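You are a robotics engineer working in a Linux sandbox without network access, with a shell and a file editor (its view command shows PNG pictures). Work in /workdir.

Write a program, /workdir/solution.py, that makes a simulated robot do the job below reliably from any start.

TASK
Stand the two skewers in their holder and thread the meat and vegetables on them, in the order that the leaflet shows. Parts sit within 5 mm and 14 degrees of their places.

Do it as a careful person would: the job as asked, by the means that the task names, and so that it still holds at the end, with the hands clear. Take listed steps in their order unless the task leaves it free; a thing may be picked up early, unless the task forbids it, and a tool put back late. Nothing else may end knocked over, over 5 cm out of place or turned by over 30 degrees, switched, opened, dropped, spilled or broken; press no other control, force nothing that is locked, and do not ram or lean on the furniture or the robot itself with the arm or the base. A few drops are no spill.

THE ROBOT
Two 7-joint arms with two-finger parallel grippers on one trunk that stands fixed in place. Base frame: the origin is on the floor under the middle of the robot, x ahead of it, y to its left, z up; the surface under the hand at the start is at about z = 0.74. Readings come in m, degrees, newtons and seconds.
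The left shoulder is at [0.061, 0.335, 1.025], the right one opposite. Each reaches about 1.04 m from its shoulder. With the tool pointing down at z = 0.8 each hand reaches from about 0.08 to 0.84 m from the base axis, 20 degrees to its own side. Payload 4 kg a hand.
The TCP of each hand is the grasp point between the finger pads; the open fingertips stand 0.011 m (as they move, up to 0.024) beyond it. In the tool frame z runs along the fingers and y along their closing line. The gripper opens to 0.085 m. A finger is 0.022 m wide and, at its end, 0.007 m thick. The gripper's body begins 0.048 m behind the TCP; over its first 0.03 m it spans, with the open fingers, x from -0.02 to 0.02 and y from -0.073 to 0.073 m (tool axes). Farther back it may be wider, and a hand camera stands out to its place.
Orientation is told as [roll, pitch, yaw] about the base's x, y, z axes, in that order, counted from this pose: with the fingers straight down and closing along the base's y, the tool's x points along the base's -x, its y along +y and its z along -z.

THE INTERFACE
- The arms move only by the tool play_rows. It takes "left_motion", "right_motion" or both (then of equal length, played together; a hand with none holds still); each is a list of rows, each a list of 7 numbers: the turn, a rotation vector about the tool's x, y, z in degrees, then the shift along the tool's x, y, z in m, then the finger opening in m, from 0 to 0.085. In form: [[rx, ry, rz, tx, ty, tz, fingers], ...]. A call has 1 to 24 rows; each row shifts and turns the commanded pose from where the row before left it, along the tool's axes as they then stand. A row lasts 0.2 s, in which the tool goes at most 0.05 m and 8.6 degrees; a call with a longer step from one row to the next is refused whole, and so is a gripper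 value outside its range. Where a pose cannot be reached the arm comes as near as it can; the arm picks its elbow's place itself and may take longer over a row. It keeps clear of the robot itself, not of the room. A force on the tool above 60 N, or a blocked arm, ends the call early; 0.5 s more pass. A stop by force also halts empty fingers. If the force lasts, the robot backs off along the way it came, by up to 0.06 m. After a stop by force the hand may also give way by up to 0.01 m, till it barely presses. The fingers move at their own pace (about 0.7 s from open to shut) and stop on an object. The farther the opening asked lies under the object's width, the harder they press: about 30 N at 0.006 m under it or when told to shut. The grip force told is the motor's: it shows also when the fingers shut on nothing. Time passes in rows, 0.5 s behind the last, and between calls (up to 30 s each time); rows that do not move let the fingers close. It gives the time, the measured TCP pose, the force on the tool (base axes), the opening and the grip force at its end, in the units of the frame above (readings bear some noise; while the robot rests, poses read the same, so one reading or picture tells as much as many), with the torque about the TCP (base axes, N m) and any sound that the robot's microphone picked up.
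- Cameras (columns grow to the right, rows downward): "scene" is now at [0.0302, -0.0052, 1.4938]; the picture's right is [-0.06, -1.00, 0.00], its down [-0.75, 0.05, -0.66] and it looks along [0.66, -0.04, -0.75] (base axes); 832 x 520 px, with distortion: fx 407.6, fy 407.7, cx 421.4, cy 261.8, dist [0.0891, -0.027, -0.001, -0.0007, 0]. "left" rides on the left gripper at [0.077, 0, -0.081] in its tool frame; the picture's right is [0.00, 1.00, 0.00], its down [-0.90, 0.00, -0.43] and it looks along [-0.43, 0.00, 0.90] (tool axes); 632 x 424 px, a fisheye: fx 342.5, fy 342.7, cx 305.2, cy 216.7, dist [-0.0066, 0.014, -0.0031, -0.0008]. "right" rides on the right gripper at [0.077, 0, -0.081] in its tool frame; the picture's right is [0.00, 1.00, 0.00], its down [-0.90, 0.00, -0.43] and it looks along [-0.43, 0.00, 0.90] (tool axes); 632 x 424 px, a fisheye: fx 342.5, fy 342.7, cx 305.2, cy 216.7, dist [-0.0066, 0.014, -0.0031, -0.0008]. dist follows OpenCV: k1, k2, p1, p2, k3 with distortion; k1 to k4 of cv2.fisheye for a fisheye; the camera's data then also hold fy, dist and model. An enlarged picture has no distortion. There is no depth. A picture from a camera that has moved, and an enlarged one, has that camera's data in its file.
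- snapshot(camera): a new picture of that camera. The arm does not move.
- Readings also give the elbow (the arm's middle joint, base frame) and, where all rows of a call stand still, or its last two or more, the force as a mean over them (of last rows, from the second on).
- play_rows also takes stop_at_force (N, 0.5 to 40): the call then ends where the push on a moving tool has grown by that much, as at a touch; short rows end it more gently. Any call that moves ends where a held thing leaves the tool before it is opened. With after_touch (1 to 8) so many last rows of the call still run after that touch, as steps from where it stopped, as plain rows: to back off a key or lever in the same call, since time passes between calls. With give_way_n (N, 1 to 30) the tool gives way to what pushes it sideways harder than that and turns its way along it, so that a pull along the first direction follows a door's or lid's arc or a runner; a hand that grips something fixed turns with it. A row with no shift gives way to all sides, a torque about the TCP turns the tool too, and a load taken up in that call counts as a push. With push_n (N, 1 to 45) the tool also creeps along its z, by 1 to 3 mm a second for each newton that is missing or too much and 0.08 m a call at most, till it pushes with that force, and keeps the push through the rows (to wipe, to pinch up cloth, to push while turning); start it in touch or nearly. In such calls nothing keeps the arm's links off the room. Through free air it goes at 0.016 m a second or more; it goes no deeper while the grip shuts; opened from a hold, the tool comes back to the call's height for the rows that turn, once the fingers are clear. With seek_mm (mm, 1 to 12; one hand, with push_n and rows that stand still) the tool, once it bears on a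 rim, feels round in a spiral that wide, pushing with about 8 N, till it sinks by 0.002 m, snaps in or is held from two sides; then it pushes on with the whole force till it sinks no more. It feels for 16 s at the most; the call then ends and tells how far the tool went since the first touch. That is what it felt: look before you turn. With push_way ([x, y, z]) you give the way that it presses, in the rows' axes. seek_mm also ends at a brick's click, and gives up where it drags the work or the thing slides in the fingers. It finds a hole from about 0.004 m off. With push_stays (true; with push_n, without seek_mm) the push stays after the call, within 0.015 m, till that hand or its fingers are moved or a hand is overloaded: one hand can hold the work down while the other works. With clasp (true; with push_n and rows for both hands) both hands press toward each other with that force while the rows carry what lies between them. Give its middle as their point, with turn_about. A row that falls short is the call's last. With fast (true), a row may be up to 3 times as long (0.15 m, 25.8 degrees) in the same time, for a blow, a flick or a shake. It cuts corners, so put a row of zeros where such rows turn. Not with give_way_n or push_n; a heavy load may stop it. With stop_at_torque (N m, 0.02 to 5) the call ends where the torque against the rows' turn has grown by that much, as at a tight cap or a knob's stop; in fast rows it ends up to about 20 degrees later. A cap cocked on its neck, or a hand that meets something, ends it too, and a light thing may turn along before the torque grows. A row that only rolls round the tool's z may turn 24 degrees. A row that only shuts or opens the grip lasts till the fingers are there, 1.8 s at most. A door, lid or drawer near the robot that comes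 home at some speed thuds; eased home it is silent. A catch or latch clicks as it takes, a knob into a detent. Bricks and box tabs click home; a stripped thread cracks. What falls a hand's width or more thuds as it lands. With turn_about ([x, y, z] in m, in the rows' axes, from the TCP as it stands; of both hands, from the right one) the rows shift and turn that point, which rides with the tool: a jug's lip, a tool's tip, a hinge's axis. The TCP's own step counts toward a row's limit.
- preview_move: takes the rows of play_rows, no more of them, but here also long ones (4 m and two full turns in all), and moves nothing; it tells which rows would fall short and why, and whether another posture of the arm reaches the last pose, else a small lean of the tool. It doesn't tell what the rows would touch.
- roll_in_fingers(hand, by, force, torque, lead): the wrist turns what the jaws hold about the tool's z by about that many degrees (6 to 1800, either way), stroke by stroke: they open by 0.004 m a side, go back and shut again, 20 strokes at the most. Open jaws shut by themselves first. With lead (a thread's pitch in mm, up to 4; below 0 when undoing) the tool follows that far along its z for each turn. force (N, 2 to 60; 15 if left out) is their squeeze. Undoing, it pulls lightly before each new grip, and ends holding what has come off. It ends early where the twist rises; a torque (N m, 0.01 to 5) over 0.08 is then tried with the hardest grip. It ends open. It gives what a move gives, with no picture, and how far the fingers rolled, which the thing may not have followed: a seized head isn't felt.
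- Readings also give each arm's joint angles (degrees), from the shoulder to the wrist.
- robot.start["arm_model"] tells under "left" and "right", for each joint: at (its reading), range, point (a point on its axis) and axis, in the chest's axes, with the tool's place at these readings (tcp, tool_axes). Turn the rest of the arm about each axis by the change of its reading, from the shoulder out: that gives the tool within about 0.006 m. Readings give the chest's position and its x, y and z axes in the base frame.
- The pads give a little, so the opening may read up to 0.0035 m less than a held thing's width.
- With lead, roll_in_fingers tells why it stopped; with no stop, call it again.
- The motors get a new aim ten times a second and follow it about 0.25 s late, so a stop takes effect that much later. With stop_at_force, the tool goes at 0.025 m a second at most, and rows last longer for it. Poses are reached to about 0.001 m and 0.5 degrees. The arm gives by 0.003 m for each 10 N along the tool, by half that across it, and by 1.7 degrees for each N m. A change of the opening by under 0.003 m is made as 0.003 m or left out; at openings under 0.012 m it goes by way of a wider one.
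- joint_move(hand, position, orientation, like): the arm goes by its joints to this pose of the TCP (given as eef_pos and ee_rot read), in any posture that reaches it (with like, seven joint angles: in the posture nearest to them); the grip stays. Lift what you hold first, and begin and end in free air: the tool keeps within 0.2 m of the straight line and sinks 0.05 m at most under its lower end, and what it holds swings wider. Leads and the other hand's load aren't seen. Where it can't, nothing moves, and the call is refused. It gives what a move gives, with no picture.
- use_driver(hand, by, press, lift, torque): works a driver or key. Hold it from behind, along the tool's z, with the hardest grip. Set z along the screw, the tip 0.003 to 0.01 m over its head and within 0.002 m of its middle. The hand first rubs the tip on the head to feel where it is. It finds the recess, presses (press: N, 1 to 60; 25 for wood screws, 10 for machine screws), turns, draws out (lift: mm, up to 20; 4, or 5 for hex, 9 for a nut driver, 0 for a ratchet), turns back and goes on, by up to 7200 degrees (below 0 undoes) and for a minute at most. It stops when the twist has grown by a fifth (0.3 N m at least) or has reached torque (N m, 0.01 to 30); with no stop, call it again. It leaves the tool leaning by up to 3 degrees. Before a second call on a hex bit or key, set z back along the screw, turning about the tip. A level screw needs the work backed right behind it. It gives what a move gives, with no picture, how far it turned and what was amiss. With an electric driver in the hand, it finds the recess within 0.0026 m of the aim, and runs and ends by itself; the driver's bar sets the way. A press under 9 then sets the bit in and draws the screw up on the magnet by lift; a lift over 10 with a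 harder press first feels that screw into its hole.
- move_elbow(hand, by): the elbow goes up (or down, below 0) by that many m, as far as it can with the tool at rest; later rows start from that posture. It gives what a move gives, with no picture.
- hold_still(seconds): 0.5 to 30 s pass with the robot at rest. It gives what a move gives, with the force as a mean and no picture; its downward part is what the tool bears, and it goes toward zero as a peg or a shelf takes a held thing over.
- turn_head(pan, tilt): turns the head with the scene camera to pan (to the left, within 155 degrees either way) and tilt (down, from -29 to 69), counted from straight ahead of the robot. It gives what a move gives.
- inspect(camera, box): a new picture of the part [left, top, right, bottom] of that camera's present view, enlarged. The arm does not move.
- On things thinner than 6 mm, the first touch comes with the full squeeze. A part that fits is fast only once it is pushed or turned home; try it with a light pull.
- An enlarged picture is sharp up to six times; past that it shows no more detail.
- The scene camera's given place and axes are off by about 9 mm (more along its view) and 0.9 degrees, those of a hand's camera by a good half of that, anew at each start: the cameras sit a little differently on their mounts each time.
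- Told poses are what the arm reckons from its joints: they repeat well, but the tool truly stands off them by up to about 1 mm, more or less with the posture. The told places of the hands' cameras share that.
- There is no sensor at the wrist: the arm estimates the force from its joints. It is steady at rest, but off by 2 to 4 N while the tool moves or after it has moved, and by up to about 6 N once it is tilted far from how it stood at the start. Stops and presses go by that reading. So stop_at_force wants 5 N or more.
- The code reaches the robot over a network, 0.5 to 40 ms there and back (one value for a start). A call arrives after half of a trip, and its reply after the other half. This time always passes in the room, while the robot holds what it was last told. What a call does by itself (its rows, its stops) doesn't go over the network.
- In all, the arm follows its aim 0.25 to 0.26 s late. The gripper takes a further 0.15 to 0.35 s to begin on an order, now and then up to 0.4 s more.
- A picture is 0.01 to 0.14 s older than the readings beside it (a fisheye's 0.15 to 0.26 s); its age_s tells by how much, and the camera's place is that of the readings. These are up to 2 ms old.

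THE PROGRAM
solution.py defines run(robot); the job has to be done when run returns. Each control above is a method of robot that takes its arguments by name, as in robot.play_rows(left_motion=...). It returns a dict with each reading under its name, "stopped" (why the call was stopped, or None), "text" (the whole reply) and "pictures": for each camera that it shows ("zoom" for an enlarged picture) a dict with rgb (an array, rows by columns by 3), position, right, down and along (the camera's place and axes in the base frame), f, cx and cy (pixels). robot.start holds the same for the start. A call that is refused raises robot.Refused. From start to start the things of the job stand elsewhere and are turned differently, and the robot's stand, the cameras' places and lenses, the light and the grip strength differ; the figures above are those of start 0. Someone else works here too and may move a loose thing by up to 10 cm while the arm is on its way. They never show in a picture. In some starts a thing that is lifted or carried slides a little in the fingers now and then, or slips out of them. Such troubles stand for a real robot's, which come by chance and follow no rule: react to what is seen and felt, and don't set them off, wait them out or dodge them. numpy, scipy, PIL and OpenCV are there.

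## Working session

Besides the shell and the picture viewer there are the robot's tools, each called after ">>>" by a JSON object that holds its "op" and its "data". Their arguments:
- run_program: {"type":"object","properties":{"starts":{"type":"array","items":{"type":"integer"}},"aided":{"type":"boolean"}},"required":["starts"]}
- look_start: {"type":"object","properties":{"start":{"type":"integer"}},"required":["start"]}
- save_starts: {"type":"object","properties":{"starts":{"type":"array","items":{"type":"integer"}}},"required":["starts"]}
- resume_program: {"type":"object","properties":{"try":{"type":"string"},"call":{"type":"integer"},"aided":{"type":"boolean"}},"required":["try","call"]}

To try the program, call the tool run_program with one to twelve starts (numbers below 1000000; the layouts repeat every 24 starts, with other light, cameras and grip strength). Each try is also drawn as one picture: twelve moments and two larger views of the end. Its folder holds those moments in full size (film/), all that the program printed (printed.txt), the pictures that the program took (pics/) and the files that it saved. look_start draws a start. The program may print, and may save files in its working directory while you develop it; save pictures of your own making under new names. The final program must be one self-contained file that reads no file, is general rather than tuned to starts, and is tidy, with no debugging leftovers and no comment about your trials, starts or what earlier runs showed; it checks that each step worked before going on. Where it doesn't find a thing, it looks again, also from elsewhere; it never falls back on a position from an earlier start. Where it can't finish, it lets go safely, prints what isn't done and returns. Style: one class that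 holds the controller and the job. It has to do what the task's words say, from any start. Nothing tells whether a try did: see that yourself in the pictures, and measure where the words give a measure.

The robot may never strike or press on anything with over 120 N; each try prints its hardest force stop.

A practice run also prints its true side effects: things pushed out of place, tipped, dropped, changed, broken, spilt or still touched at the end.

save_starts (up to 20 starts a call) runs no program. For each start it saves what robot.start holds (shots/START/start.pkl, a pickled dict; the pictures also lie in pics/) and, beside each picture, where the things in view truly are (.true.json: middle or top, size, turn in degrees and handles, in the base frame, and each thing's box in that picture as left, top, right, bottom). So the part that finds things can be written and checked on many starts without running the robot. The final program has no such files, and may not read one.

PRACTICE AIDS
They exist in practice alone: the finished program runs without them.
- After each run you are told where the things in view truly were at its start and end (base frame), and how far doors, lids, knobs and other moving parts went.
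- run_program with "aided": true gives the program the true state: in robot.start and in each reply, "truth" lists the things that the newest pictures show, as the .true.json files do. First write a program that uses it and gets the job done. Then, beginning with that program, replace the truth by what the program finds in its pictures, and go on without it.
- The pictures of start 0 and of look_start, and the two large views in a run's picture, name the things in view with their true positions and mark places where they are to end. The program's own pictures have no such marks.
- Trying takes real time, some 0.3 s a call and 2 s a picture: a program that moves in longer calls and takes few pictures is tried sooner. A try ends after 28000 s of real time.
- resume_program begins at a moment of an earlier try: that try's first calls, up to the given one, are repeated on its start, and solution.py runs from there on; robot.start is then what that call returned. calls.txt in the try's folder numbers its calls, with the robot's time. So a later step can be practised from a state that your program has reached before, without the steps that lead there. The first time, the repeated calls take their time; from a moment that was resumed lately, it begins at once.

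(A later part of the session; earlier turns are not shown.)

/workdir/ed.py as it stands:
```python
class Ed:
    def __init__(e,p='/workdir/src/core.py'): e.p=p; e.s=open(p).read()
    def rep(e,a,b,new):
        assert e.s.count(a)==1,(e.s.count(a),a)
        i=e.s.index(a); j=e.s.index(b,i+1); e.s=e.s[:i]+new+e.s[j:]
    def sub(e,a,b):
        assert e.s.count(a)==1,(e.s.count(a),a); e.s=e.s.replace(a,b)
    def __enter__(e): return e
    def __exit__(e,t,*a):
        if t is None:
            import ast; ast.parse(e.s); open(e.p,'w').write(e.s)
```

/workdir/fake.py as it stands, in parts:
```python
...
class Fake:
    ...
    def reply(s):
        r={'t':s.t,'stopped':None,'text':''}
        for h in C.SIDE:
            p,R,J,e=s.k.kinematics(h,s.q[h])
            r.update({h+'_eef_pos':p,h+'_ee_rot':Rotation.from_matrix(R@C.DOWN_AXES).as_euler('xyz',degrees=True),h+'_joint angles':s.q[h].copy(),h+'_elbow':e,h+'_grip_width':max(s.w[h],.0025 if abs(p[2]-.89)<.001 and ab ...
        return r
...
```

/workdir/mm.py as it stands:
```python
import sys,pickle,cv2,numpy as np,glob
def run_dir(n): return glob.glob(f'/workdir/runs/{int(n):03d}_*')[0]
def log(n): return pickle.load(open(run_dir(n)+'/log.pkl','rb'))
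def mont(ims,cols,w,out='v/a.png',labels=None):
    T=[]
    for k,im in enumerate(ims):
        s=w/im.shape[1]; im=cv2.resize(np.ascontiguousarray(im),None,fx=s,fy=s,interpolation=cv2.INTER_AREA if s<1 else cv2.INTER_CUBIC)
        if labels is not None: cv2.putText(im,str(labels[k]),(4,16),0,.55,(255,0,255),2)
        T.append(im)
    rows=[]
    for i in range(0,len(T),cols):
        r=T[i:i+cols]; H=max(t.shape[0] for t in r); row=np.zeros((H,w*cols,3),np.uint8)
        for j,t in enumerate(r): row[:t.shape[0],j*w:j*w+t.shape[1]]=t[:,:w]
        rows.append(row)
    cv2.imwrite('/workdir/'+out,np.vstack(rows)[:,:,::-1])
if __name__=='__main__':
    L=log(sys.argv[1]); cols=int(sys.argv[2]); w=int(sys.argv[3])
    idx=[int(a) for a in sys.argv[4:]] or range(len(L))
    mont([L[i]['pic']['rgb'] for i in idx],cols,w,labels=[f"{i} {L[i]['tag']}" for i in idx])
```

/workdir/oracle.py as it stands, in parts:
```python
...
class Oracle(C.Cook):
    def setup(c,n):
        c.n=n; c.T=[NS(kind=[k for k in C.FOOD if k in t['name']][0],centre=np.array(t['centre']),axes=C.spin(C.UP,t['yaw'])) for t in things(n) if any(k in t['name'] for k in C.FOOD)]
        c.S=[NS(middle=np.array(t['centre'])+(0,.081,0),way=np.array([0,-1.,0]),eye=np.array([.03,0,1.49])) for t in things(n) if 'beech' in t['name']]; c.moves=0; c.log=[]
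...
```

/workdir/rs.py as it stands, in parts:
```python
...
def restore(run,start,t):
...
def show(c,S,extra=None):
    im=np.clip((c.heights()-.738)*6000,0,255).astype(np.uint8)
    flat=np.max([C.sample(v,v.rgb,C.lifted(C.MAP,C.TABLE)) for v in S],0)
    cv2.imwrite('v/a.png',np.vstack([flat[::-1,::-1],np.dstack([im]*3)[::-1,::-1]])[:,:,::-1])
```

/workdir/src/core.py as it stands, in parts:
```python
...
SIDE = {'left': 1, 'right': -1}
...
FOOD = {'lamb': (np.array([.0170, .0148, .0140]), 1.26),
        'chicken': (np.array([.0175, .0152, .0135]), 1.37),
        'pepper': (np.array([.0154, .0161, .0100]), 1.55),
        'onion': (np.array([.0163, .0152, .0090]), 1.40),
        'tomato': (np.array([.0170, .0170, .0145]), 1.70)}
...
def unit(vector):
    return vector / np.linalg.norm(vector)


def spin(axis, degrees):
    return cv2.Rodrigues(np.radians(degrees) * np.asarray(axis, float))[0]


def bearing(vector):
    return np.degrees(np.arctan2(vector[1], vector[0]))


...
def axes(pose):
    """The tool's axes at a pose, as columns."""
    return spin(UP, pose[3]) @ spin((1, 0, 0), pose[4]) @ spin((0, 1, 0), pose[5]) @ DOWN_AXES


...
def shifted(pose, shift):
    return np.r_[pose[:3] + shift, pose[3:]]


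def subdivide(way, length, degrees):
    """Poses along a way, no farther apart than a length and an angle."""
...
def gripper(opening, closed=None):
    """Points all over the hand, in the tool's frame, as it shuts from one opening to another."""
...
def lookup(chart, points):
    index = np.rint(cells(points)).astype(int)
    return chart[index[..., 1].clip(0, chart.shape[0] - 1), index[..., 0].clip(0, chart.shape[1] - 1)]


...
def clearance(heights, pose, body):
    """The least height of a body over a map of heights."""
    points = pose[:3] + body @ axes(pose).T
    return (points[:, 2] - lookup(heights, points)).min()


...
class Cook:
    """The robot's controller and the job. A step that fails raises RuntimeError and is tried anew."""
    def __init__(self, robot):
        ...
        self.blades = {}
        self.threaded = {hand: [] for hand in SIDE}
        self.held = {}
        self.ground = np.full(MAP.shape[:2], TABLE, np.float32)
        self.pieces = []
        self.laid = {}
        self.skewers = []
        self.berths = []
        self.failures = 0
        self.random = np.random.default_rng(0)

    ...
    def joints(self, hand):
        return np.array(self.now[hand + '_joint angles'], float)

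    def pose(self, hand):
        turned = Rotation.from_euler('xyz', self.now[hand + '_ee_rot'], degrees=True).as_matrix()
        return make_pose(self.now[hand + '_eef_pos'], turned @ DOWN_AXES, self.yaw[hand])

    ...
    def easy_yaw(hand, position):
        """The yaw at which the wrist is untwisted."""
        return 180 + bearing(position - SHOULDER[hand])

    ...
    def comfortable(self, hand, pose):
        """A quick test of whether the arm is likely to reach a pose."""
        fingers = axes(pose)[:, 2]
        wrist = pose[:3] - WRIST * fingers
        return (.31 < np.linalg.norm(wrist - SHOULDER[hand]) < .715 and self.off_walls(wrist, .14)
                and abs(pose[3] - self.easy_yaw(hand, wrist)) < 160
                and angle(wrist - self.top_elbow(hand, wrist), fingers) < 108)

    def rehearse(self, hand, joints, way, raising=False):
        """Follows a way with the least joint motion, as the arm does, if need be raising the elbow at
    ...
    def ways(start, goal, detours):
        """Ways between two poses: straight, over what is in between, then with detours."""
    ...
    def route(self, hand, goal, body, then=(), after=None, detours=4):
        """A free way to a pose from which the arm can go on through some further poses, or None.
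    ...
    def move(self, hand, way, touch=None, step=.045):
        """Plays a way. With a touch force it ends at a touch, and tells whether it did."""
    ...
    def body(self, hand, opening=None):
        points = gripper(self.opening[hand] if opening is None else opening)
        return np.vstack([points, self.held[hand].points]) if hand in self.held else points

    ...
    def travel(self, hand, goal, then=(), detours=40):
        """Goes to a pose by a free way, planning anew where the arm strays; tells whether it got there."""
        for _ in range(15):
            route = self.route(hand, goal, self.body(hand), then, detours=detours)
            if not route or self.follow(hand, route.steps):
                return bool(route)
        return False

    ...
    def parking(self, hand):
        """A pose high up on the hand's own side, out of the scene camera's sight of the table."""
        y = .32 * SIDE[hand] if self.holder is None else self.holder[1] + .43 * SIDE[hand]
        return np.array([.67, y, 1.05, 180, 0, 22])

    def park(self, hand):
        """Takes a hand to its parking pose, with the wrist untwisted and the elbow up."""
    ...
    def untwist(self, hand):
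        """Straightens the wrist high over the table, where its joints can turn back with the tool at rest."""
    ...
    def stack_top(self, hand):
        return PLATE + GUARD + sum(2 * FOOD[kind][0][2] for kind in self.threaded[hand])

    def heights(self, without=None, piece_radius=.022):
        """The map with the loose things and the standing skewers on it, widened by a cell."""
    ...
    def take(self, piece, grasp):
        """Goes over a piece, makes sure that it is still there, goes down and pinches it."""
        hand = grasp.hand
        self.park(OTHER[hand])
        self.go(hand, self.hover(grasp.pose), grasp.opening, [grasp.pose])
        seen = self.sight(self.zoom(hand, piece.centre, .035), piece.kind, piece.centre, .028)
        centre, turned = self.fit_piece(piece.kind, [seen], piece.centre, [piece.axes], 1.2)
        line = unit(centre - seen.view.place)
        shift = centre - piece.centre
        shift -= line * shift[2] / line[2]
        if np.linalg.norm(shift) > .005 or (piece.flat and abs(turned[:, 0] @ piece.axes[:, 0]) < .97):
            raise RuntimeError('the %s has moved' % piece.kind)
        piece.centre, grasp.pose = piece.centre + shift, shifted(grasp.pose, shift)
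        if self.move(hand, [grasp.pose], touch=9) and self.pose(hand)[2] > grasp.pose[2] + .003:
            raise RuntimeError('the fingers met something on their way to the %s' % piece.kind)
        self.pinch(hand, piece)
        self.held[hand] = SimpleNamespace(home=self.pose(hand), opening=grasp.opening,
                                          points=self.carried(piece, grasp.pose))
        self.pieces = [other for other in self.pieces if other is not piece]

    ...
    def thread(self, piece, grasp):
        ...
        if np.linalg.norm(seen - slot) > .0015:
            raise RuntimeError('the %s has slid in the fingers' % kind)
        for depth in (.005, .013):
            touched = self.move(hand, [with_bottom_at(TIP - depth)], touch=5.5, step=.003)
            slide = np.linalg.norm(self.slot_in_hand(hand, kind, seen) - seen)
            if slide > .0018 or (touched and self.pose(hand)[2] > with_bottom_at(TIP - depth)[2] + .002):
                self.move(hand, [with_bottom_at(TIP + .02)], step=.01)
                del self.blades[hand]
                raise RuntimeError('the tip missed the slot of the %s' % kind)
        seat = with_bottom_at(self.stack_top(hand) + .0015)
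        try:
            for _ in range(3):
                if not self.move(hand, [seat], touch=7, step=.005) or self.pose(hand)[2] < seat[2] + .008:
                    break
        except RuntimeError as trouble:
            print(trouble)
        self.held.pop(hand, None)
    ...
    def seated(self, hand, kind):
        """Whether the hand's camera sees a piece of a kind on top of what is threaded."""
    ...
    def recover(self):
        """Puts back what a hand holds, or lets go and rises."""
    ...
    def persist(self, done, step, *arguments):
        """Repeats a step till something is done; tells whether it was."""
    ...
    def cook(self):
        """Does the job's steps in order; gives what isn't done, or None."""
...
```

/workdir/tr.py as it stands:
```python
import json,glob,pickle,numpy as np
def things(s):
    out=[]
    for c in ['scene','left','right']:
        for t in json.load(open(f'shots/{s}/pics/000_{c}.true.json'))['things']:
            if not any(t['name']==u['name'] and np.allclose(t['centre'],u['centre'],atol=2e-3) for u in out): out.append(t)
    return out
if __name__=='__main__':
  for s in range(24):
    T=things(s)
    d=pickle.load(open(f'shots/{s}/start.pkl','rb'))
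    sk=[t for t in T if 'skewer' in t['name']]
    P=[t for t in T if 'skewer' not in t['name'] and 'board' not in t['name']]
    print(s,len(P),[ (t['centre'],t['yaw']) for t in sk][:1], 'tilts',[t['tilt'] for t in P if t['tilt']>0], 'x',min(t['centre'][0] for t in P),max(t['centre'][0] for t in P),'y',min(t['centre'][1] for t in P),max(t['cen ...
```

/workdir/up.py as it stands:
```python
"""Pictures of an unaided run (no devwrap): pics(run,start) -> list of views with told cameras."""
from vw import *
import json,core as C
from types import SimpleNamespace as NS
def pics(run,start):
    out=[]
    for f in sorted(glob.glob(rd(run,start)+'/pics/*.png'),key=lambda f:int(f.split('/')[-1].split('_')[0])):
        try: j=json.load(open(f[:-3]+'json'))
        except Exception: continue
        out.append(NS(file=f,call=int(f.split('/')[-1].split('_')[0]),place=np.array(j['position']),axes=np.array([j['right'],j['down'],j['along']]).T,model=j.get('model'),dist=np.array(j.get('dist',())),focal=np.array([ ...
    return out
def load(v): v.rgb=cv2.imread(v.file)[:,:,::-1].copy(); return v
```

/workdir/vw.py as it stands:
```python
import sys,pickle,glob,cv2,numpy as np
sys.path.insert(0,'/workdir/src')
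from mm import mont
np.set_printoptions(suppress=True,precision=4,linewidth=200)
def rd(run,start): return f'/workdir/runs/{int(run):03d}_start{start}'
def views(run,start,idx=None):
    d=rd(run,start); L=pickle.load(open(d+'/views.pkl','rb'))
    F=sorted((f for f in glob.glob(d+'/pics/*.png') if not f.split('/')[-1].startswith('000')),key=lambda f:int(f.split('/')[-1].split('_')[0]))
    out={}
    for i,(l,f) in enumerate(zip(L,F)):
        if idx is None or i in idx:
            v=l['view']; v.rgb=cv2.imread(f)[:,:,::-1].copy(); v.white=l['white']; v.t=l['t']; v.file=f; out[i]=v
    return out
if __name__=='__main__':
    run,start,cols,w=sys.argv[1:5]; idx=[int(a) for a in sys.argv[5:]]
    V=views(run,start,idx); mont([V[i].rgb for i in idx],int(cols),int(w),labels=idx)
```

```bash
cd /workdir && cat > solution.py <<'E'
import pickle
def run(robot):
    s = robot.start
    for k, v in s.items():
        if k.startswith(('left', 't')) and k != 'text' and k != 'truth': print(k, v)
    pickle.dump({k: v for k, v in s.items() if k != 'pictures'}, open('state.pkl', 'wb'))
E
grep -v "   pic\|   elbow" runs/040_start93/out.txt | awk '/> survey/{n++} n==2' | cut -c1-200 | head -40; cat fake.py | head -60
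```

```text
102/149 > survey skewer
   mv 104 r 7 [670.0 -529.5 1050.0|180 0 22] err [0.5 -0.1 0.8] q [-30  33 -14  66   1  61  19] ey -0.45 g 42.2 0.1 
   stripes 0.15 0.53
   stripes 0.05 0.67
   la[618 156] la[630  37] la[687 186] ch[618 341] ch[ 637 -360] ch[673  82] pe[731 -75] pe[ 588 -277] on[ 508 -327] to[ 686 -339] ({middle=[604.8 -17.1 758.0] way=[15.0 -999.9 0.0] strength=0.671713}
104/154 > examine {kind=pepper centre=[731.1 -75.0 756.0]}
   mv 108 l 10 [688.3 0.1 835.5|149 25 18] err [1.8 0.8 -0.9] q [ 12  59  -9  59 -26  53  26] ey 0.26 g 85.1 0.0 
   mv 110 l 8 [648.4 -65.0 838.8|149 -25 18] err [0.3 -0.2 0.9] q [ 58  59  30  62   3  50 -11] ey 0.02 g 85.1 0.0 
   {kind=pepper centre=[729.3 -75.3 756.0] flat=True tilt=0 yaw=26} TRUE [0.731, -0.076, 0.756] err [-1.7 0.7 -0.0] yaw -154.0 tilt 0
110/164 > plan_move {kind=pepper centre=[729.3 -75.3 756.0] flat=True tilt=0 yaw=26} left True
  165 -> ({hand=left pose=[727.1 -72.9 773.7|131 -0 15] width=0.0324 hold=0.0057 put_tilt=15.0000 cost=1.7381}, [625.6 217.7 780.9|225 0 15])
110/165 > take {kind=pepper centre=[729.3 -75.3 756.0] flat=True tilt=0 yaw=26} {hand=left pose=[727.1 -72.9 773.7|131 -0 15] width=0.0324 hold=0.0057 put_tilt=15.0000 cost=1.7381}
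   fingers l (0.0414) 0.0422 0.1
   mv 115 l 5 [727.1 -72.9 818.7|131 -0 15] err [0.1 0.2 0.0] q [ 30  69   5  31 -10  66  23] ey 0.14 g 42.2 0.0 
   mv 118 l 1 [726.5 -73.0 773.7|131 -0 15] err [-0.4 -0.2 0.0] q [ 30  72   4  34 -10  60  24] ey 0.13 g 42.2 0.0 
   fingers l (0.0263) 0.0307 20.0
   fingers l (0.0263) 0.0307 19.5
   mv 121 l 1 [726.5 -73.0 818.7|131 -0 15] err [-0.2 -0.2 -0.4] q [ 30  69   4  31 -10  66  23] ey 0.14 g 30.7 18.9 
121/181 > put left [625.6 217.7 780.9|225 0 15]
   mv 125 l 16 [625.6 217.7 825.9|225 0 15] err [1.1 0.9 -0.8] q [ 38  48  35  86 -18  45 -47] ey 0.14 g 30.7 19.6 
   mv 128 l 1 [625.6 217.7 780.9|225 0 15] err [-0.3 -0.2 -0.1] q [ 37  52  33  88 -20  39 -47] ey 0.13 g 30.7 19.5 
   fingers l (0.0444) 0.0448 0.1
   mv 130 l 1 [625.2 217.7 825.9|225 0 15] err [0.2 -0.7 0.3] q [ 38  48  35  87 -18  44 -48] ey 0.14 g 44.8 0.0 
"""Kinematic stand-in for the robot: no pictures, no contacts."""
import os,sys,pickle,copy,numpy as np,cv2
sys.path.insert(0,'/workdir/src')
import core as C
from scipy.spatial.transform import Rotation
from tr import things
np.set_printoptions(suppress=True,precision=3,linewidth=200)
class Refused(Exception): pass
class Fake:
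    Refused=Refused
    def __init__(s,n,now=None):
        s.start=pickle.load(open(f'/workdir/shots/{n%24}/start.pkl','rb')); s.k=C.Cook(s)
        now=now or s.start
        s.q={h:np.array(now[h+'_joint angles'],float) for h in C.SIDE}; s.t=0; s.w={h:.085 for h in C.SIDE}; s.hit=[]; s.jm=0; w=float(os.environ.get('W',1)); s.W=np.array([1,1,1,1,w,w,w]); s.y0=y0of(n); s.wall=0; s.rng=np.random.default_rng(n)
    def reply(s):
        r={'t':s.t,'stopped':None,'text':''}
        for h in C.SIDE:
            p,R,J,e=s.k.kinematics(h,s.q[h])
            r.update({h+'_eef_pos':p,h+'_ee_rot':Rotation.from_matrix(R@C.DOWN_AXES).as_euler('xyz',degrees=True),h+'_joint angles':s.q[h].copy(),h+'_elbow':e,h+'_grip_width':max(s.w[h],.0025 if abs(p[2]-.89)<.001 and abs(R[2,2]+.5)<.01 and not (os.environ.get('ASKEW') and s.rng.random()<.5) else .006),h+'_grip_force':30. if s.w[h]==0 else 7.5*(s.w[h]==.028),h+'_wrist_force':[0,0,0]})
        return r
    def track(s,h,p,R,q=None):
        q=s.q[h] if q is None else q
        for _ in range(3):
            tp,tR,J,e=s.k.kinematics(h,q); err=np.r_[p-tp,cv2.Rodrigues(R@tR.T)[0][:,0]]
            JW=J/s.W; q=q+np.degrees(JW.T@np.linalg.solve(J@JW.T+1e-5*np.eye(6),err))
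        return q
    def play_rows(s,left_motion=None,right_motion=None,**k):
        h='left' if left_motion else 'right'; p,R,_,_=s.k.kinematics(h,s.q[h])
        for r in left_motion or right_motion:
            for _ in range(2):
                p=p+R@np.array(r[3:6])/2 if _==0 else p+d; d=R@np.array(r[3:6])/2 if _==0 else d
                R=R@C.spin(r[:3],.5); s.q[h]=s.track(h,p,R)
            lo,hi=np.transpose(s.k.arms[h]['range'])
            if (s.q[h]<lo).any() or (s.q[h]>hi).any(): s.hit.append((h,s.q[h].round()))
            s.wall=max(s.wall,abs(s.k.kinematics(h,s.q[h])[3][1]-s.y0))
            s.w[h]=r[6]; s.t+=.2
        s.t+=.5; return s.reply()
    def move_elbow(s,hand,by):
        h=hand; p,R,J,e=s.k.kinematics(h,s.q[h]); z=e[2]+by; lo,hi=np.transpose(s.k.arms[h]['range'])
        for _ in range(150 if abs(s.q[h][5])>3 else 0):
            _,_,J,e=s.k.kinematics(h,s.q[h]); n=np.linalg.svd(J)[2][-1]
            c=[s.track(h,p,R,s.q[h]+n*g) for g in (2,-2)]; c=[q for q in c if (q>lo).all() and (q<hi).all()]
            if not c: break
            q=min(c,key=lambda q:abs(s.k.kinematics(h,q)[3][2]-z))
            if abs(s.k.kinematics(h,q)[3][2]-z)>abs(e[2]-z)-float(os.environ.get('E',.0006)): break
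            s.q[h]=q
        s.t+=1.5; return s.reply()
    def joint_move(s,hand,position,orientation,like):
        R=Rotation.from_euler('xyz',orientation,degrees=True).as_matrix()@C.DOWN_AXES; q=np.array(like,float)
        for _ in range(5): q=s.track(hand,np.array(position),R,q)
        s.q[hand]=q; s.t+=8; s.jm+=1; return s.reply()
    def hold_still(s,seconds): s.t+=seconds; return s.reply()
def y0of(n): return round([t for t in things(n%24) if 'beech' in t['name']][0]['centre'][1]+.003,2)
def cook(n):
    f=Fake(n); c=C.Cook(f); return f,c
def furnish(c,n):
    y0=y0of(n); c.holder=np.array([.72,y0,0.]); c.sockets={h:np.array([.72,y0+.06*s]) for h,s in C.SIDE.items()}
    g=c.ground; g[C.footprint([(.535,y0-.1),(.625,y0-.1),(.625,y0+.1),(.535,y0+.1)])]=C.REST
    for h in C.SIDE: g[C.footprint(c.sockets[h],.0115)]=C.RIM
    l=C.footprint([(.86,y0-.22),(1.1,y0-.22),(1.1,y0+.2),(.86,y0+.2)]); g[l]=.74+np.minimum(.025+2.1*.002*l.cumsum(0),.275)[l]
```

>>> {"op": "resume_program", "data": {"try": "039_start93", "call": 74, "aided": true}}

```text
start 93: the program ran to its end; ended at 127 s after 0 calls; force stops 0; side effects: none; picture: runs/041_start93/film.png
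truly, at the start (base frame, m): beech-handled skewer middle [0.556, -0.103, 0.759], turned 180.0 degrees; beech-handled skewer middle [0.604, -0.103, 0.759], turned -180.0 degrees; lamb cube middle [0.687, 0.185, 0.766], turned -154.0 degrees; onion chunk middle [0.506, -0.326, 0.749], turned -35.0 degrees; lamb cube middle [0.626, 0.037, 0.757], turned -120.0 degrees; pepper chunk middle [0.586, -0.277, 0.75], turned 61.0 degrees; lamb cube middle [0.62, 0.155, 0.766], turned -49.0 degrees; chicken cube middle [0.673, 0.082, 0.765], turned 16.0 degrees; pepper chunk middle [0.731, -0.076, 0.756], turned -154.0 degrees; chicken cube middle [0.62, 0.34, 0.754], turned -41.0 degrees; small tomato middle [0.682, -0.338, 0.766], turned 111.0 degrees; chicken cube middle [0.709, -0.01, 0.76], turned 78.0 degrees; white prep board middle [0.661, 0.2, 0.746], turned -80.0 degrees
truly, at the end (base frame, m): beech-handled skewer middle [0.556, -0.103, 0.759], turned 180.0 degrees; beech-handled skewer middle [0.604, -0.103, 0.759], turned -180.0 degrees; lamb cube middle [0.687, 0.185, 0.766], turned -154.0 degrees; onion chunk middle [0.506, -0.326, 0.749], turned -35.0 degrees; lamb cube middle [0.626, 0.037, 0.757], turned -120.0 degrees; pepper chunk middle [0.586, -0.277, 0.75], turned 61.0 degrees; lamb cube middle [0.62, 0.155, 0.766], turned -49.0 degrees; chicken cube middle [0.673, 0.082, 0.765], turned 16.0 degrees; pepper chunk middle [0.723, -0.107, 0.756], turned -153.0 degrees; chicken cube middle [0.62, 0.34, 0.754], turned -41.0 degrees; small tomato middle [0.682, -0.338, 0.766], turned 111.0 degrees; chicken cube middle [0.63, -0.361, 0.765], turned -135.0 degrees; skewer leaflet middle [0.947, -0.188, 0.873], turned -88.0 degrees; white prep board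 middle [0.661, 0.2, 0.746], turned -80.0 degrees; blue prep board middle [0.692, -0.411, 0.746], turned -86.0 degrees
t 127.5
left_eef_pos [0.7281, -0.0736, 0.8305]
left_ee_rot [0.4, 15.7, 130.2]
left_wrist_force [0.8, -0.5, -2.1]
left_mean force [0.54, -0.37, -1.84]
left_wrist_torque [0.11, 0.0, -0.1]
left_grip_width 0.05
left_grip_force 0.0
left_joint angles [29.3, 68.6, 2.7, 30.5, -9.3, 66.6, 23.8]
left_elbow [0.4042, 0.143, 1.1781]
left joints allow a turn about the tool's z of [160.0, -210.0]
```

```bash
cd /workdir && cp src/core.py solution.py && cat > t93.py <<'E'
from rs import *
f,c,S=restore(40,93,110)
print(c.arms['left']['range'])
f.q['left']=np.array([29.3, 68.6, 2.7, 30.5, -9.3, 66.6, 23.8]); c.now=f.reply(); c.yaw['left']=130; c.opening['left']=.05
print(c.pose('left'), c.now['left_elbow'])
h='left'; start=c.pose(h); goal=c.parking(h); body=c.body(h); H=c.heights()
print('clear',C.clearance(H,start,body))
pts=start[:3]+body@C.axes(start).T; d=pts[:,2]-C.lookup(H,pts); print(body[d.argmin()],pts[d.argmin()])
for way in c.ways(start,goal,10):
    sub=C.subdivide(way,.015,5); cl=[C.clearance(H,p,body) for p in sub]
    print(len(way), np.round(way[1],2), 'min %.3f at %d/%d'%(min(cl),np.argmin(cl),len(cl)), [c.rehearse(h,c.joints(h),C.subdivide(way,.3,40) if r else way,r) is not None for r in (False,True)])
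print(c.route(h,goal,body,detours=40) is not None)
show(c,S)
E
python3 t93.py
```

```text
[[-175.0, 175.0], [-126.0, 126.0], [-175.0, 175.0], [2.0, 145.0], [-175.0, 175.0], [-117.0, 117.0], [-175.0, 175.0]]
[  0.728  -0.074   0.83  130.134   0.428  15.707] [0.404 0.143 1.178]
clear 0.03197213040187885
[-0.007 -0.025  0.021] [ 0.746 -0.057  0.808]
2 [  0.67   0.33   1.05 180.     0.    22.  ] min 0.032 at 0/32 [True, True]
3 [  0.73  -0.07   0.86 130.13   0.43  15.71] min 0.032 at 0/34 [True, True]
3 [  0.73  -0.07   0.94 130.13   0.43  15.71] min 0.032 at 0/38 [False, False]
3 [  0.73  -0.07   1.02 130.13   0.43  15.71] min 0.032 at 0/42 [False, False]
3 [  0.64   0.12   0.95 158.21   0.21  39.43] min 0.032 at 0/34 [True, True]
3 [  0.64   0.09   1.02 136.37   0.21   2.18] min 0.032 at 0/36 [True, True]
5 [  0.73  -0.07   0.9  130.13   0.43  15.71] min 0.032 at 0/39 [True, True]
5 [  0.73  -0.07   1.03 130.13   0.43  15.71] min 0.032 at 0/48 [False, False]
3 [  0.64   0.14   0.93 148.79   0.21  34.15] min 0.032 at 0/34 [True, True]
3 [  0.64   0.09   1.03 178.59   0.21  20.92] min 0.032 at 0/37 [True, True]
5 [  0.73  -0.07   0.9  130.13   0.43  15.71] min 0.032 at 0/38 [True, True]
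5 [  0.73  -0.07   1.03 130.13   0.43  15.71] min 0.032 at 0/46 [False, False]
3 [  0.64   0.17   0.93 135.22   0.21   5.9 ] min 0.032 at 0/34 [True, True]
3 [  0.64   0.15   1.03 202.57   0.21   6.86] min 0.032 at 0/35 [True, True]
True
```

```bash
cd /workdir && cat >> t93.py <<'E'
c.occupied.add('left')
print('with a supposed skewer:', C.clearance(c.heights(),start,body), c.route(h,goal,body,detours=40) is not None)
E
python3 t93.py | tail -1; python3 - <<'E'
import cv2
from mm import mont
ims=[cv2.imread('/workdir/runs/039_start93/pics/%s_zoom.png'%n)[:,:,::-1] for n in ('083','086','089')]
mont(ims,3,400,labels=[83,86,89])
E
grep -h "untwisted" runs/036*/out.txt | awk '{$1="";$2="";print}' | cut -d']' -f1 | sed 's/\[ /[/' | awk '{k=($4>95 && $4<115)?"ok":"bad"; c[k]++} END{for(k in c)print k,c[k]}'
```

```text
with a supposed skewer: -0.11987924867020172 False
ok 69
```

View /workdir/v/a.png

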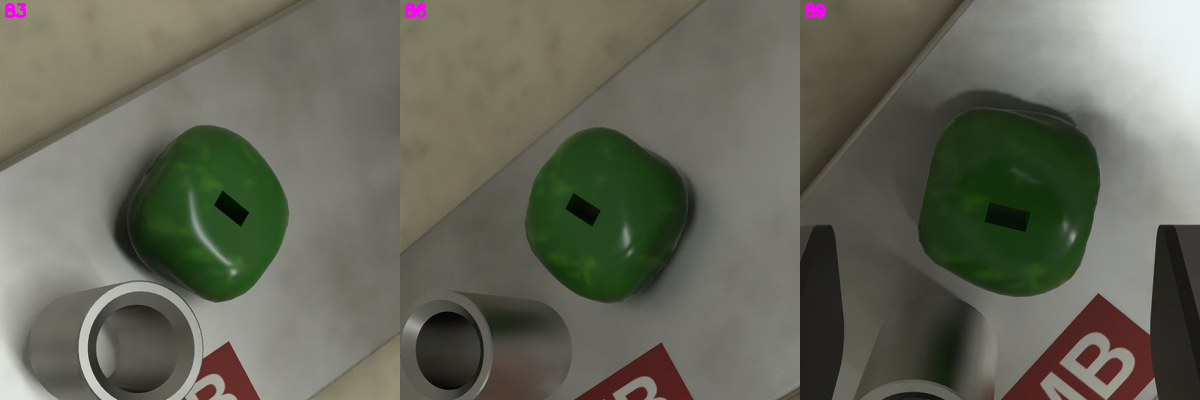

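```bash
cd /workdir && python3 - <<'E'
from ed import Ed
with Ed() as e:
    e.sub("""        if not self.travel(hand, goal, then):
            self.untwist(hand)
            if not self.travel(hand, goal, then):
                raise RuntimeError('the %s arm has no free way' % hand)
""","""        if not self.travel(hand, goal, then):
            if not self.untwist(hand):
                self.withdraw(hand)
            if not self.travel(hand, goal, then):
                raise RuntimeError('the %s arm has no free way' % hand)

    def withdraw(self, hand):
        \"\"\"Feels a short way up and out of a place from which the map shows no free one.\"\"\"
        pose, heights, body = self.pose(hand), self.heights(), self.body(hand)

        def merit(goal):
            return (bool(self.rehearse(hand, self.joints(hand), [pose, goal])),
                    min(clearance(heights, goal, body), .03), -np.linalg.norm((goal - self.parking(hand))[:3]))

        goals = [shifted(pose, .05 * unit(np.array([x, y, 1]))) for x, y in product((-1.5, 0, 1.5), repeat=2)]
        self.move(hand, [max(goals, key=merit)], touch=7)
""")
    e.sub('''        """Straightens the wrist high over the table, where its joints can turn back with the tool at rest."""
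''','''        """Straightens the wrist high over the table, where its joints can turn back with the tool at
        rest; tells whether there was a way there."""
''')
    e.sub("""                self.yaw[hand] = 180
                return

    def fingers""","""                self.yaw[hand] = 180
                return True
        return False

    def fingers""")
    e.sub("""        for socket in SIDE:
            expected = socket in self.occupied
            if socket not in self.standing and (expected or self.failures):
""","""        lost = self.failures and len(self.berths) > len(self.standing)
        for socket in SIDE:
            expected = socket in self.occupied
            if socket not in self.standing and (expected or lost):
""")
E
cat > t93b.py <<'E'
# from random hover poses near the holder, with a supposed skewer: does parking get out?
from rs import *
import io,contextlib,time
rng=np.random.default_rng(int(sys.argv[1])); n=0
f,c,S=restore(40,93,110); q0={h:f.q[h].copy() for h in C.SIDE}
cnt=[0]; W=C.Cook.withdraw
def w(s,h): cnt[0]+=1; W(s,h)
C.Cook.withdraw=w
first=True
while n<int(sys.argv[2]):
    f.q={h:q0[h].copy() for h in C.SIDE}; f.hit=[]; c.now=f.reply(); c.occupied=set(); c.failures=0
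    for h in C.SIDE: c.yaw[h]=180; c.park(h)
    if first:
        h='left'; f.q[h]=np.array([29.3, 68.6, 2.7, 30.5, -9.3, 66.6, 23.8]); c.now=f.reply(); c.yaw[h]=130; c.opening[h]=.05; first=False
    else:
        h=rng.choice(['left','right']); p=np.r_[.72+rng.uniform(-.06,.09),-.1+rng.uniform(-.13,.13),rng.uniform(.81,.88)]
        g=np.r_[p,c.easy_yaw(h,p)+rng.uniform(-110,110),rng.uniform(-20,20),rng.uniform(-20,65)]
        if not c.comfortable(h,g) or not c.travel(h,g,detours=4): continue
    n+=1; c.occupied={'left','right'}; cnt[0]=0; g=c.pose(h); t=time.time()
    with contextlib.redirect_stdout(io.StringIO()):
        ok=c.persist(lambda: np.linalg.norm((c.pose(h)-c.parking(h))[:3])<.01,c.park,h)
    print(h,g.round(2),'ok' if ok else 'STUCK','failures',c.failures,'withdrawals',cnt[0],'hits',len(f.hit),'%.0fs'%(time.time()-t),flush=True)
E
export OMP_NUM_THREADS=1; (timeout 500 python3 t93b.py 0 25 > v/o0.txt 2>&1 & timeout 500 python3 t93b.py 1 25 > v/o1.txt 2>&1; wait); cat v/o0.txt v/o1.txt | grep -v "failures 0 withdrawals 0 hits 0"; cat v/o0.txt v/o1.txt | wc -l
```

```text
left [  0.73  -0.07   0.83 130.13   0.43  15.71] ok failures 1 withdrawals 1 hits 0 2s
right [  0.72   0.01   0.81 278.36  -3.38  50.53] ok failures 2 withdrawals 3 hits 0 4s
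left [  0.73  -0.07   0.83 130.13   0.43  15.71] ok failures 1 withdrawals 1 hits 0 2s
right [  0.72  -0.09   0.81 256.35   1.53   8.03] ok failures 2 withdrawals 2 hits 0 3s
50
```

```bash
cd /workdir && cat oracle.py && cat st.sh && nproc
```

```text
from fake import *
from types import SimpleNamespace as NS
import time
C.stripe=lambda v,a,b,w,s:(2,(a+b)/2)
class Oracle(C.Cook):
    def setup(c,n):
        c.n=n; c.T=[NS(kind=[k for k in C.FOOD if k in t['name']][0],centre=np.array(t['centre']),axes=C.spin(C.UP,t['yaw'])) for t in things(n) if any(k in t['name'] for k in C.FOOD)]
        c.S=[NS(middle=np.array(t['centre'])+(0,.081,0),way=np.array([0,-1.,0]),eye=np.array([.03,0,1.49])) for t in things(n) if 'beech' in t['name']]; c.moves=0; c.log=[]
    def prepare(c):
        for h in C.SIDE: c.raise_elbow(h)
        for h in C.SIDE: c.park(h)
        furnish(c,c.n); y0=c.holder[1]
        c.ground[c.holder_area((-.04,-.11),(.04,.11))&(c.ground<.75)]=C.PLATE
        for b in (.076,-.065): c.ground[C.footprint([(x,y0+b+e) for x in (.535,.625) for e in (-.013,.013)])]=C.BARS
        for t in things(c.n):
            if 'board' in t['name']: c.ground[C.footprint([np.array(t['centre'])+C.spin(C.UP,t['yaw'])@(a,b,0) for a in (-.122,.122) for b in (-.122,.122)])]=C.BOARD
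        for p in c.T:
            p.centre[2]=c.ground[C.footprint(p.centre,.008)].max()+C.FOOD[p.kind][0][2]
    def survey(c,w):
        for h in C.SIDE: c.park(h)
        c.pieces=[NS(kind=p.kind,centre=p.centre.copy(),axes=None,true=p) for p in c.T]; c.skewers=list(c.S)
    def zoom(c,cam,pts,m):
        p,R=c.carrier(cam); return NS(place=p+R@c.mounts[cam][0])
    def sight(c,v,*a): return NS(view=v,slot=1)
    silhouette=sight
    def locate(c,p,s): c.set_pose(p,p.true.centre.copy(),p.true.axes)
    def fit_piece(c,k,s,centre,g,st=0): return centre,g[0]
    def fit_handle(c,s,m,w,f): return m,w
    def locate_skewer(c,k,s): pass
    def skewer_in_hand(c,h,p,w): return p,w
    def slot_in_hand(c,h,k,e): return e
    def pinch(c,h,p): c.fingers(h,.028)
    strays=0
    def follow(c,h,st):
        r=super().follow(h,st); c.strays+=not r; return r
    def stands(c,s): return s in getattr(c,'stood',())
    def set_in_socket(c,g): super().set_in_socket(g); c.stood=[*getattr(c,'stood',()),g.socket]
    def share(c,*a): return 1
    def take(c,p,g):
        super().take(p,g); c.T=[t for t in c.T if t is not p.true]; P=c.pose(g.hand); R=C.axes(P); c.inh=(p.kind,(p.centre-P[:3])@R,R.T@getattr(g,'turned',p.axes))
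    def put(c,h,pose):
        super().put(h,pose); k,o,A=c.inh; R=C.axes(pose); ce=pose[:3]+R@o; ce[2]=C.lookup(c.ground,ce)+C.FOOD[k][0][2]
        c.T.append(NS(kind=k,centre=ce,axes=C.spin(C.UP,C.bearing((R@A)[:,0])))); c.moves+=1
    def stand(c,s):
        super().stand(s); c.S=[x for x in c.S if x is not s]
    def move(c,h,way,**k):
        r=super().move(h,way,**k); c.log.append(f"{c.now['t']:.0f} {h[0]} {len(way)} {np.round(way[-1]*[1e3,1e3,1e3,1,1,1]).astype(int)} {qs(c,h)} ey {c.now[h+'_elbow'][1]:.2f}"); return r
def sim(n):
    f=Fake(n); c=Oracle(f); c.setup(n); t=time.time(); c.run()
    print(n,'y0',y0of(n),'t',round(f.t),'real',round(time.time()-t),'moves',c.moves,'jm',f.jm,'hits',f.hit[:2],'wall %.3f'%f.wall,'strays',c.strays,flush=True); return c
if __name__=='__main__':
    for n in sys.argv[1:]:
        c=sim(int(n)); open(f'v/sim{n}.txt','w').write('\n'.join(c.log))
#!/bin/bash
export OMP_NUM_THREADS=1 OPENBLAS_NUM_THREADS=1
printf "%s\n" "$@" | xargs -P2 -I{} sh -c 'timeout 900 python3 stress.py {} 2>&1 | grep -v "^Both" | uniq -c | tail -8 | cut -c1-200 > v/res{}.txt'
for n in "$@"; do cat v/res$n.txt; done
2
```

```bash
cd /workdir && cat > fuzz.py <<'E'
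from oracle import *
import io,contextlib,collections,traceback
P=float(os.environ.get('P',1))
class Fuzz(Oracle):
    def fault(c,p): return bool(c.sockets) and not c.quiet and c.rng.random()<p*P
    def where(c): return '/'.join(f.name for f in traceback.extract_stack() if f.filename.endswith('core.py') and f.name not in('run','cook','persist','follow','travel'))
    def zoom(c,*a):
        if c.fault(.04): raise RuntimeError('FZ zoom '+c.where())
        return super().zoom(*a)
    def pinch(c,h,p):
        super().pinch(h,p)
        if c.fault(.08): raise RuntimeError('FZ pinch')
    def move(c,h,way,touch=None,step=.045):
        poses=C.subdivide([c.pose(h),*way],.006,2); cut=False
        if c.fault(.10 if touch else .012) and len(poses)>2:
            poses=poses[:c.rng.integers(2,len(poses))]; way=poses[1::5]+[poses[-1]]; cut=True
        if h not in c.held or len(c.held[h].points)<30:
            body=C.gripper(max(c.opening[h],c.now[h+'_grip_width']))
            for s in c.stood:
                for p in poses:
                    if np.linalg.norm(p[:2]-c.sockets[s])>.25: continue
                    q=p[:3]+body@C.axes(p).T; r=np.linalg.norm(q[:,:2]-c.sockets[s],axis=1)
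                    if ((r<.0035)&(q[:,2]<C.TIP)).any() and c.opening[h]>0 or ((r<.012)&(q[:,2]<c.stack_top(s)-.004)).any():
                        c.bumps.append((round(c.now['t']),h,s,c.where(),np.round(p,3).tolist())); break
        r=super().move(h,way,touch=touch,step=step)
        if cut and touch: print('FZ touch',c.where()); return True
        if cut: raise RuntimeError('FZ short '+c.where())
        return r
    def take_skewer(c,s,g): c.sk=s; c.inh=None; super().take_skewer(s,g)
    def insert(c,h,seated):
        r=super().insert(h,seated)
        if r: c.stood.append(min(c.sockets,key=lambda s:np.linalg.norm(c.sockets[s]-seated[:2]))); c.S=[x for x in c.S if x is not c.sk]
        return r
    def set_in_socket(c,g): C.Cook.set_in_socket(c,g)
    def put(c,h,pose):
        if not c.inh: return C.Cook.put(c,h,pose)
        try: C.Cook.put(c,h,pose)
        finally:
            if h not in c.held:
                k,o,A=c.inh; R=C.axes(pose); ce=pose[:3]+R@o; ce[2]=C.lookup(c.ground,ce)+C.FOOD[k][0][2]
                c.T.append(NS(kind=k,centre=ce,axes=C.spin(C.UP,C.bearing((R@A)[:,0])))); c.moves+=1
    def withdraw(c,h): print('WITHDRAW',h,np.round(c.pose(h),3),c.where()); super().withdraw(h)
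    def run(c):
        u=c.cook(); c.quiet=True; c.undone=u; c.recover()
        for h in C.SIDE: c.park(h)
if __name__=='__main__':
  for a in sys.argv[1:]:
    n=int(a); f=Fake(n); c=Fuzz(f); c.setup(n); c.rng=np.random.default_rng(n); c.quiet=False; c.stood=[]; c.bumps=[]; c.undone='?'; t=time.time(); b=io.StringIO()
    with contextlib.redirect_stdout(b):
        try: c.run()
        except Exception: print(traceback.format_exc())
    L=b.getvalue().split('\n'); open(f'v/fz{n}.txt','w').write(b.getvalue()+'\n'.join(c.log))
    other=collections.Counter(l[:70] for l in L if l and not l.startswith('FZ') and 'met something' not in l and 'tip missed' not in l)
    print(n,'OK' if c.undone is None else 'FAIL '+c.undone[:40],'faults',sum(l.startswith('FZ') for l in L),'t',round(f.t),'real',round(time.time()-t),'hits',len(f.hit),dict(other) or '',c.bumps[:2] or '',flush=True)
E
export OMP_NUM_THREADS=1 OPENBLAS_NUM_THREADS=1; (timeout 560 python3 fuzz.py $(seq 0 2 22) > v/o0.txt 2>&1 & timeout 560 python3 fuzz.py $(seq 1 2 23) > v/o1.txt 2>&1; wait); cat v/o0.txt v/o1.txt | cut -c1-420
```

```text
0 OK faults 13 t 1081 real 56 hits 0  
2 OK faults 19 t 1088 real 52 hits 0  
4 OK faults 25 t 1320 real 42 hits 0  
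6 OK faults 16 t 944 real 39 hits 0  
8 OK faults 13 t 985 real 35 hits 0  
10 OK faults 25 t 1348 real 74 hits 0  
12 OK faults 28 t 1501 real 76 hits 0  
14 OK faults 18 t 1104 real 46 hits 0  
16 OK faults 17 t 1086 real 50 hits 0  
18 OK faults 14 t 953 real 36 hits 0  
20 OK faults 23 t 1194 real 42 hits 0  
1 OK faults 19 t 1159 real 52 hits 0  
3 OK faults 26 t 1445 real 59 hits 0  
5 OK faults 27 t 1189 real 68 hits 0  
7 OK faults 19 t 1172 real 58 hits 0  
9 OK faults 13 t 1061 real 55 hits 0  
11 OK faults 12 t 948 real 43 hits 0  
13 OK faults 18 t 993 real 44 hits 0  
15 OK faults 8 t 963 real 46 hits 0  
17 OK faults 23 t 1246 real 70 hits 0  
19 OK faults 16 t 1311 real 63 hits 0  
```

```bash
cd /workdir && export OMP_NUM_THREADS=1 OPENBLAS_NUM_THREADS=1 P=2.5; (timeout 1500 python3 fuzz.py $(seq 24 2 46) 22 > v/o0.txt 2>&1 & timeout 1500 python3 fuzz.py $(seq 25 2 47) 21 23 > v/o1.txt 2>&1; wait); cat v/o0.txt v/o1.txt | cut -c1-420
```

```text
Traceback (most recent call last):
  File "/workdir/fuzz.py", line 48, in <module>
    n=int(a); f=Fake(n); c=Fuzz(f); c.setup(n); c.rng=np.random.default_rng(n); c.quiet=False; c.stood=[]; c.bumps=[]; c.undone='?'; t=time.time(); b=io.StringIO()
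                                    ~~~~~~~^^^
  File "/workdir/oracle.py", line 7, in setup
    c.n=n; c.T=[NS(kind=[k for k in C.FOOD if k in t['name']][0],centre=np.array(t['centre']),axes=C.spin(C.UP,t['yaw'])) for t in things(n) if any(k in t['name'] for k in C.FOOD)]
                                                                                                                                   ~~~~~~^^^
  File "/workdir/tr.py", line 5, in things
    for t in json.load(open(f'shots/{s}/pics/000_{c}.true.json'))['things']:
                       ~~~~^^^^^^^^^^^^^^^^^^^^^^^^^^^^^^^^^^^^^
FileNotFoundError: [Errno 2] No such file or directory: 'shots/24/pics/000_scene.true.json'
Traceback (most recent call last):
  File "/workdir/fuzz.py", line 48, in <module>
    n=int(a); f=Fake(n); c=Fuzz(f); c.setup(n); c.rng=np.random.default_rng(n); c.quiet=False; c.stood=[]; c.bumps=[]; c.undone='?'; t=time.time(); b=io.StringIO()
                                    ~~~~~~~^^^
  File "/workdir/oracle.py", line 7, in setup
    c.n=n; c.T=[NS(kind=[k for k in C.FOOD if k in t['name']][0],centre=np.array(t['centre']),axes=C.spin(C.UP,t['yaw'])) for t in things(n) if any(k in t['name'] for k in C.FOOD)]
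                                                                                                                                   ~~~~~~^^^
  File "/workdir/tr.py", line 5, in things
    for t in json.load(open(f'shots/{s}/pics/000_{c}.true.json'))['things']:
                       ~~~~^^^^^^^^^^^^^^^^^^^^^^^^^^^^^^^^^^^^^
FileNotFoundError: [Errno 2] No such file or directory: 'shots/25/pics/000_scene.true.json'
```

```bash
cd /workdir && sed -i 's/c=Fuzz(f); c.setup(n);/c=Fuzz(f); c.setup(n%24);/' fuzz.py && export OMP_NUM_THREADS=1 OPENBLAS_NUM_THREADS=1 P=2.5; (timeout 1700 python3 fuzz.py $(seq 24 2 46) 22 > v/o0.txt 2>&1 & timeout 1700 python3 fuzz.py $(seq 25 2 47) 21 23 > v/o1.txt 2>&1; wait); cat v/o0.txt v/o1.txt | cut -c1-420
```

```text
Still running in the background as job /tmp/bash_jobs.1000/df25f6eb4a1a (pid 14385).
```

```bash
cd /workdir; cat v/o0.txt v/o1.txt | cut -c1-520
```

```text
24 OK faults 75 t 2140 real 76 hits 0  
26 FAIL not threaded: {'left': ('lamb',), 'right faults 99 t 2353 real 84 hits 0  
28 FAIL not threaded: {'left': ('onion', 'lamb', faults 41 t 905 real 37 hits 0  
30 OK faults 41 t 1345 real 49 hits 0  
32 FAIL not threaded: {'left': ('lamb', 'onion', faults 25 t 490 real 26 hits 0  
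34 FAIL not threaded: {'left': ('pepper', 'lamb' faults 66 t 1672 real 85 hits 0  
36 FAIL not threaded: {'left': ('lamb', 'onion', faults 24 t 628 real 24 hits 0  
38 FAIL not threaded: {'left': ('lamb',), 'right faults 71 t 1732 real 68 hits 0  
40 FAIL not threaded: {'left': ('lamb',), 'right faults 71 t 1666 real 81 hits 0  
42 FAIL not threaded: {'left': ('lamb', 'onion', faults 22 t 526 real 25 hits 0  
44 FAIL not threaded: {'left': ('onion', 'lamb', faults 39 t 1073 real 35 hits 0  
46 FAIL not threaded: {'left': ('onion', 'lamb', faults 48 t 1130 real 50 hits 0  
22 FAIL not threaded: {'left': ('lamb',), 'right faults 99 t 2050 real 111 hits 0  
25 OK faults 71 t 2004 real 93 hits 0  
27 FAIL not threaded: {'left': ('pepper', 'lamb' faults 51 t 1291 real 44 hits 0  
29 OK faults 55 t 1731 real 98 hits 0  
31 FAIL not threaded: {'left': ('pepper', 'lamb' faults 62 t 1507 real 72 hits 0  
33 FAIL not threaded: {'left': ('pepper', 'lamb' faults 59 t 1474 real 81 hits 0  [(194, 'right', 'right', 'advance_skewer/square/go', [0.7, -0.129, 0.85, 204.231, -0.0, 67.308])]
35 FAIL not threaded: {'left': ('lamb', 'pepper' faults 72 t 1650 real 72 hits 0  
37 OK faults 55 t 1595 real 62 hits 0  
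39 FAIL not threaded: {'left': (), 'right': ('ch faults 96 t 2327 real 88 hits 0  
41 OK faults 51 t 1515 real 68 hits 0  
43 FAIL not threaded: {'left': ('pepper', 'lamb' faults 62 t 1688 real 79 hits 0  
45 OK faults 69 t 1912 real 81 hits 0  
47 OK faults 69 t 1967 real 69 hits 0  
21 FAIL only 0 of the skewers stand, and no food faults 17 t 307 real 19 hits 0  
23 FAIL not threaded: {'left': ('pepper', 'lamb' faults 51 t 1488 real 58 hits 0  
```

```bash
cd /workdir && python3 - <<'E'
from up import *
P=[v for v in pics(39,90) if 'zoom' in v.file and v.place[2]<1.2]
# places looked at by the hand cameras, in order
out=[]
for v in P:
    load(v); h,w=v.rgb.shape[:2]
    d=v.axes@np.r_[(np.array([w/2,h/2])-v.centre)/v.focal,1]; p=v.place+d*(.76-v.place[2])/d[2]
    out.append('%d(%d,%d)'%(v.call,p[0]*1e3,p[1]*1e3) if v.place[2]<1 and abs(p[0]-.7)<.3 and abs(p[1])<.6 else '')
print(' '.join(o for o in out if o))
E
```

```text
61(755,29) 64(755,29) 70(750,28) 89(883,-35) 105(615,3) 109(615,4) 113(602,-67) 150(568,3) 153(567,2) 157(554,-66) 196(655,187) 199(656,192) 204(649,192) 208(650,191) 226(720,-61) 244(731,138) 246(729,132) 250(730,135) 266(593,-47) 268(591,-49) 277(590,-48) 281(593,-47) 299(720,-27) 305(542,-321) 310(542,-331) 313(536,-318) 329(611,115) 332(607,106) 337(608,118) 341(609,118) 357(719,-71) 423(630,-346) 425(630,-343) 433(625,-344) 437(627,-343) 454(721,-13) 461(514,198) 466(512,193) 470(507,193) 486(652,187) 488(654,193) 493(647,193) 497(649,192) 512(721,-107) 524(894,-141) 527(876,-136) 541(913,-139) 547(915,-141) 549(914,-143) 560(526,301) 564(526,295) 566(531,299) 569(525,299) 591(694,335) 593(695,341) 605(695,340) 625(621,-310) 629(619,-304) 637(614,-305) 641(615,-303) 656(722,25) 662(711,-492) 664(711,-489) 667(707,-490) 685(655,189) 687(655,192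) 693(649,194) 697(650,194) 720(815,-414) 722(816,-407) 727(807,-410) 731(809,-412) 753(779,380) 755(779,392) 759(766,384) 773(654,187) 775(655,193) 779(648,193) 783(649,192) 805(737,-353) 807(737,-347) 815(731,-349) 819(735,-346)
```

```bash
cd /workdir && python3 - <<'E'
import cv2
from mm import mont
N=(524,527,541,547,549,560,564,566,569,591,593,605)
mont([cv2.imread('/workdir/runs/039_start90/pics/%03d_zoom.png'%n)[:,:,::-1] for n in N],6,210,labels=N)
E
```

```text
(no output)
```

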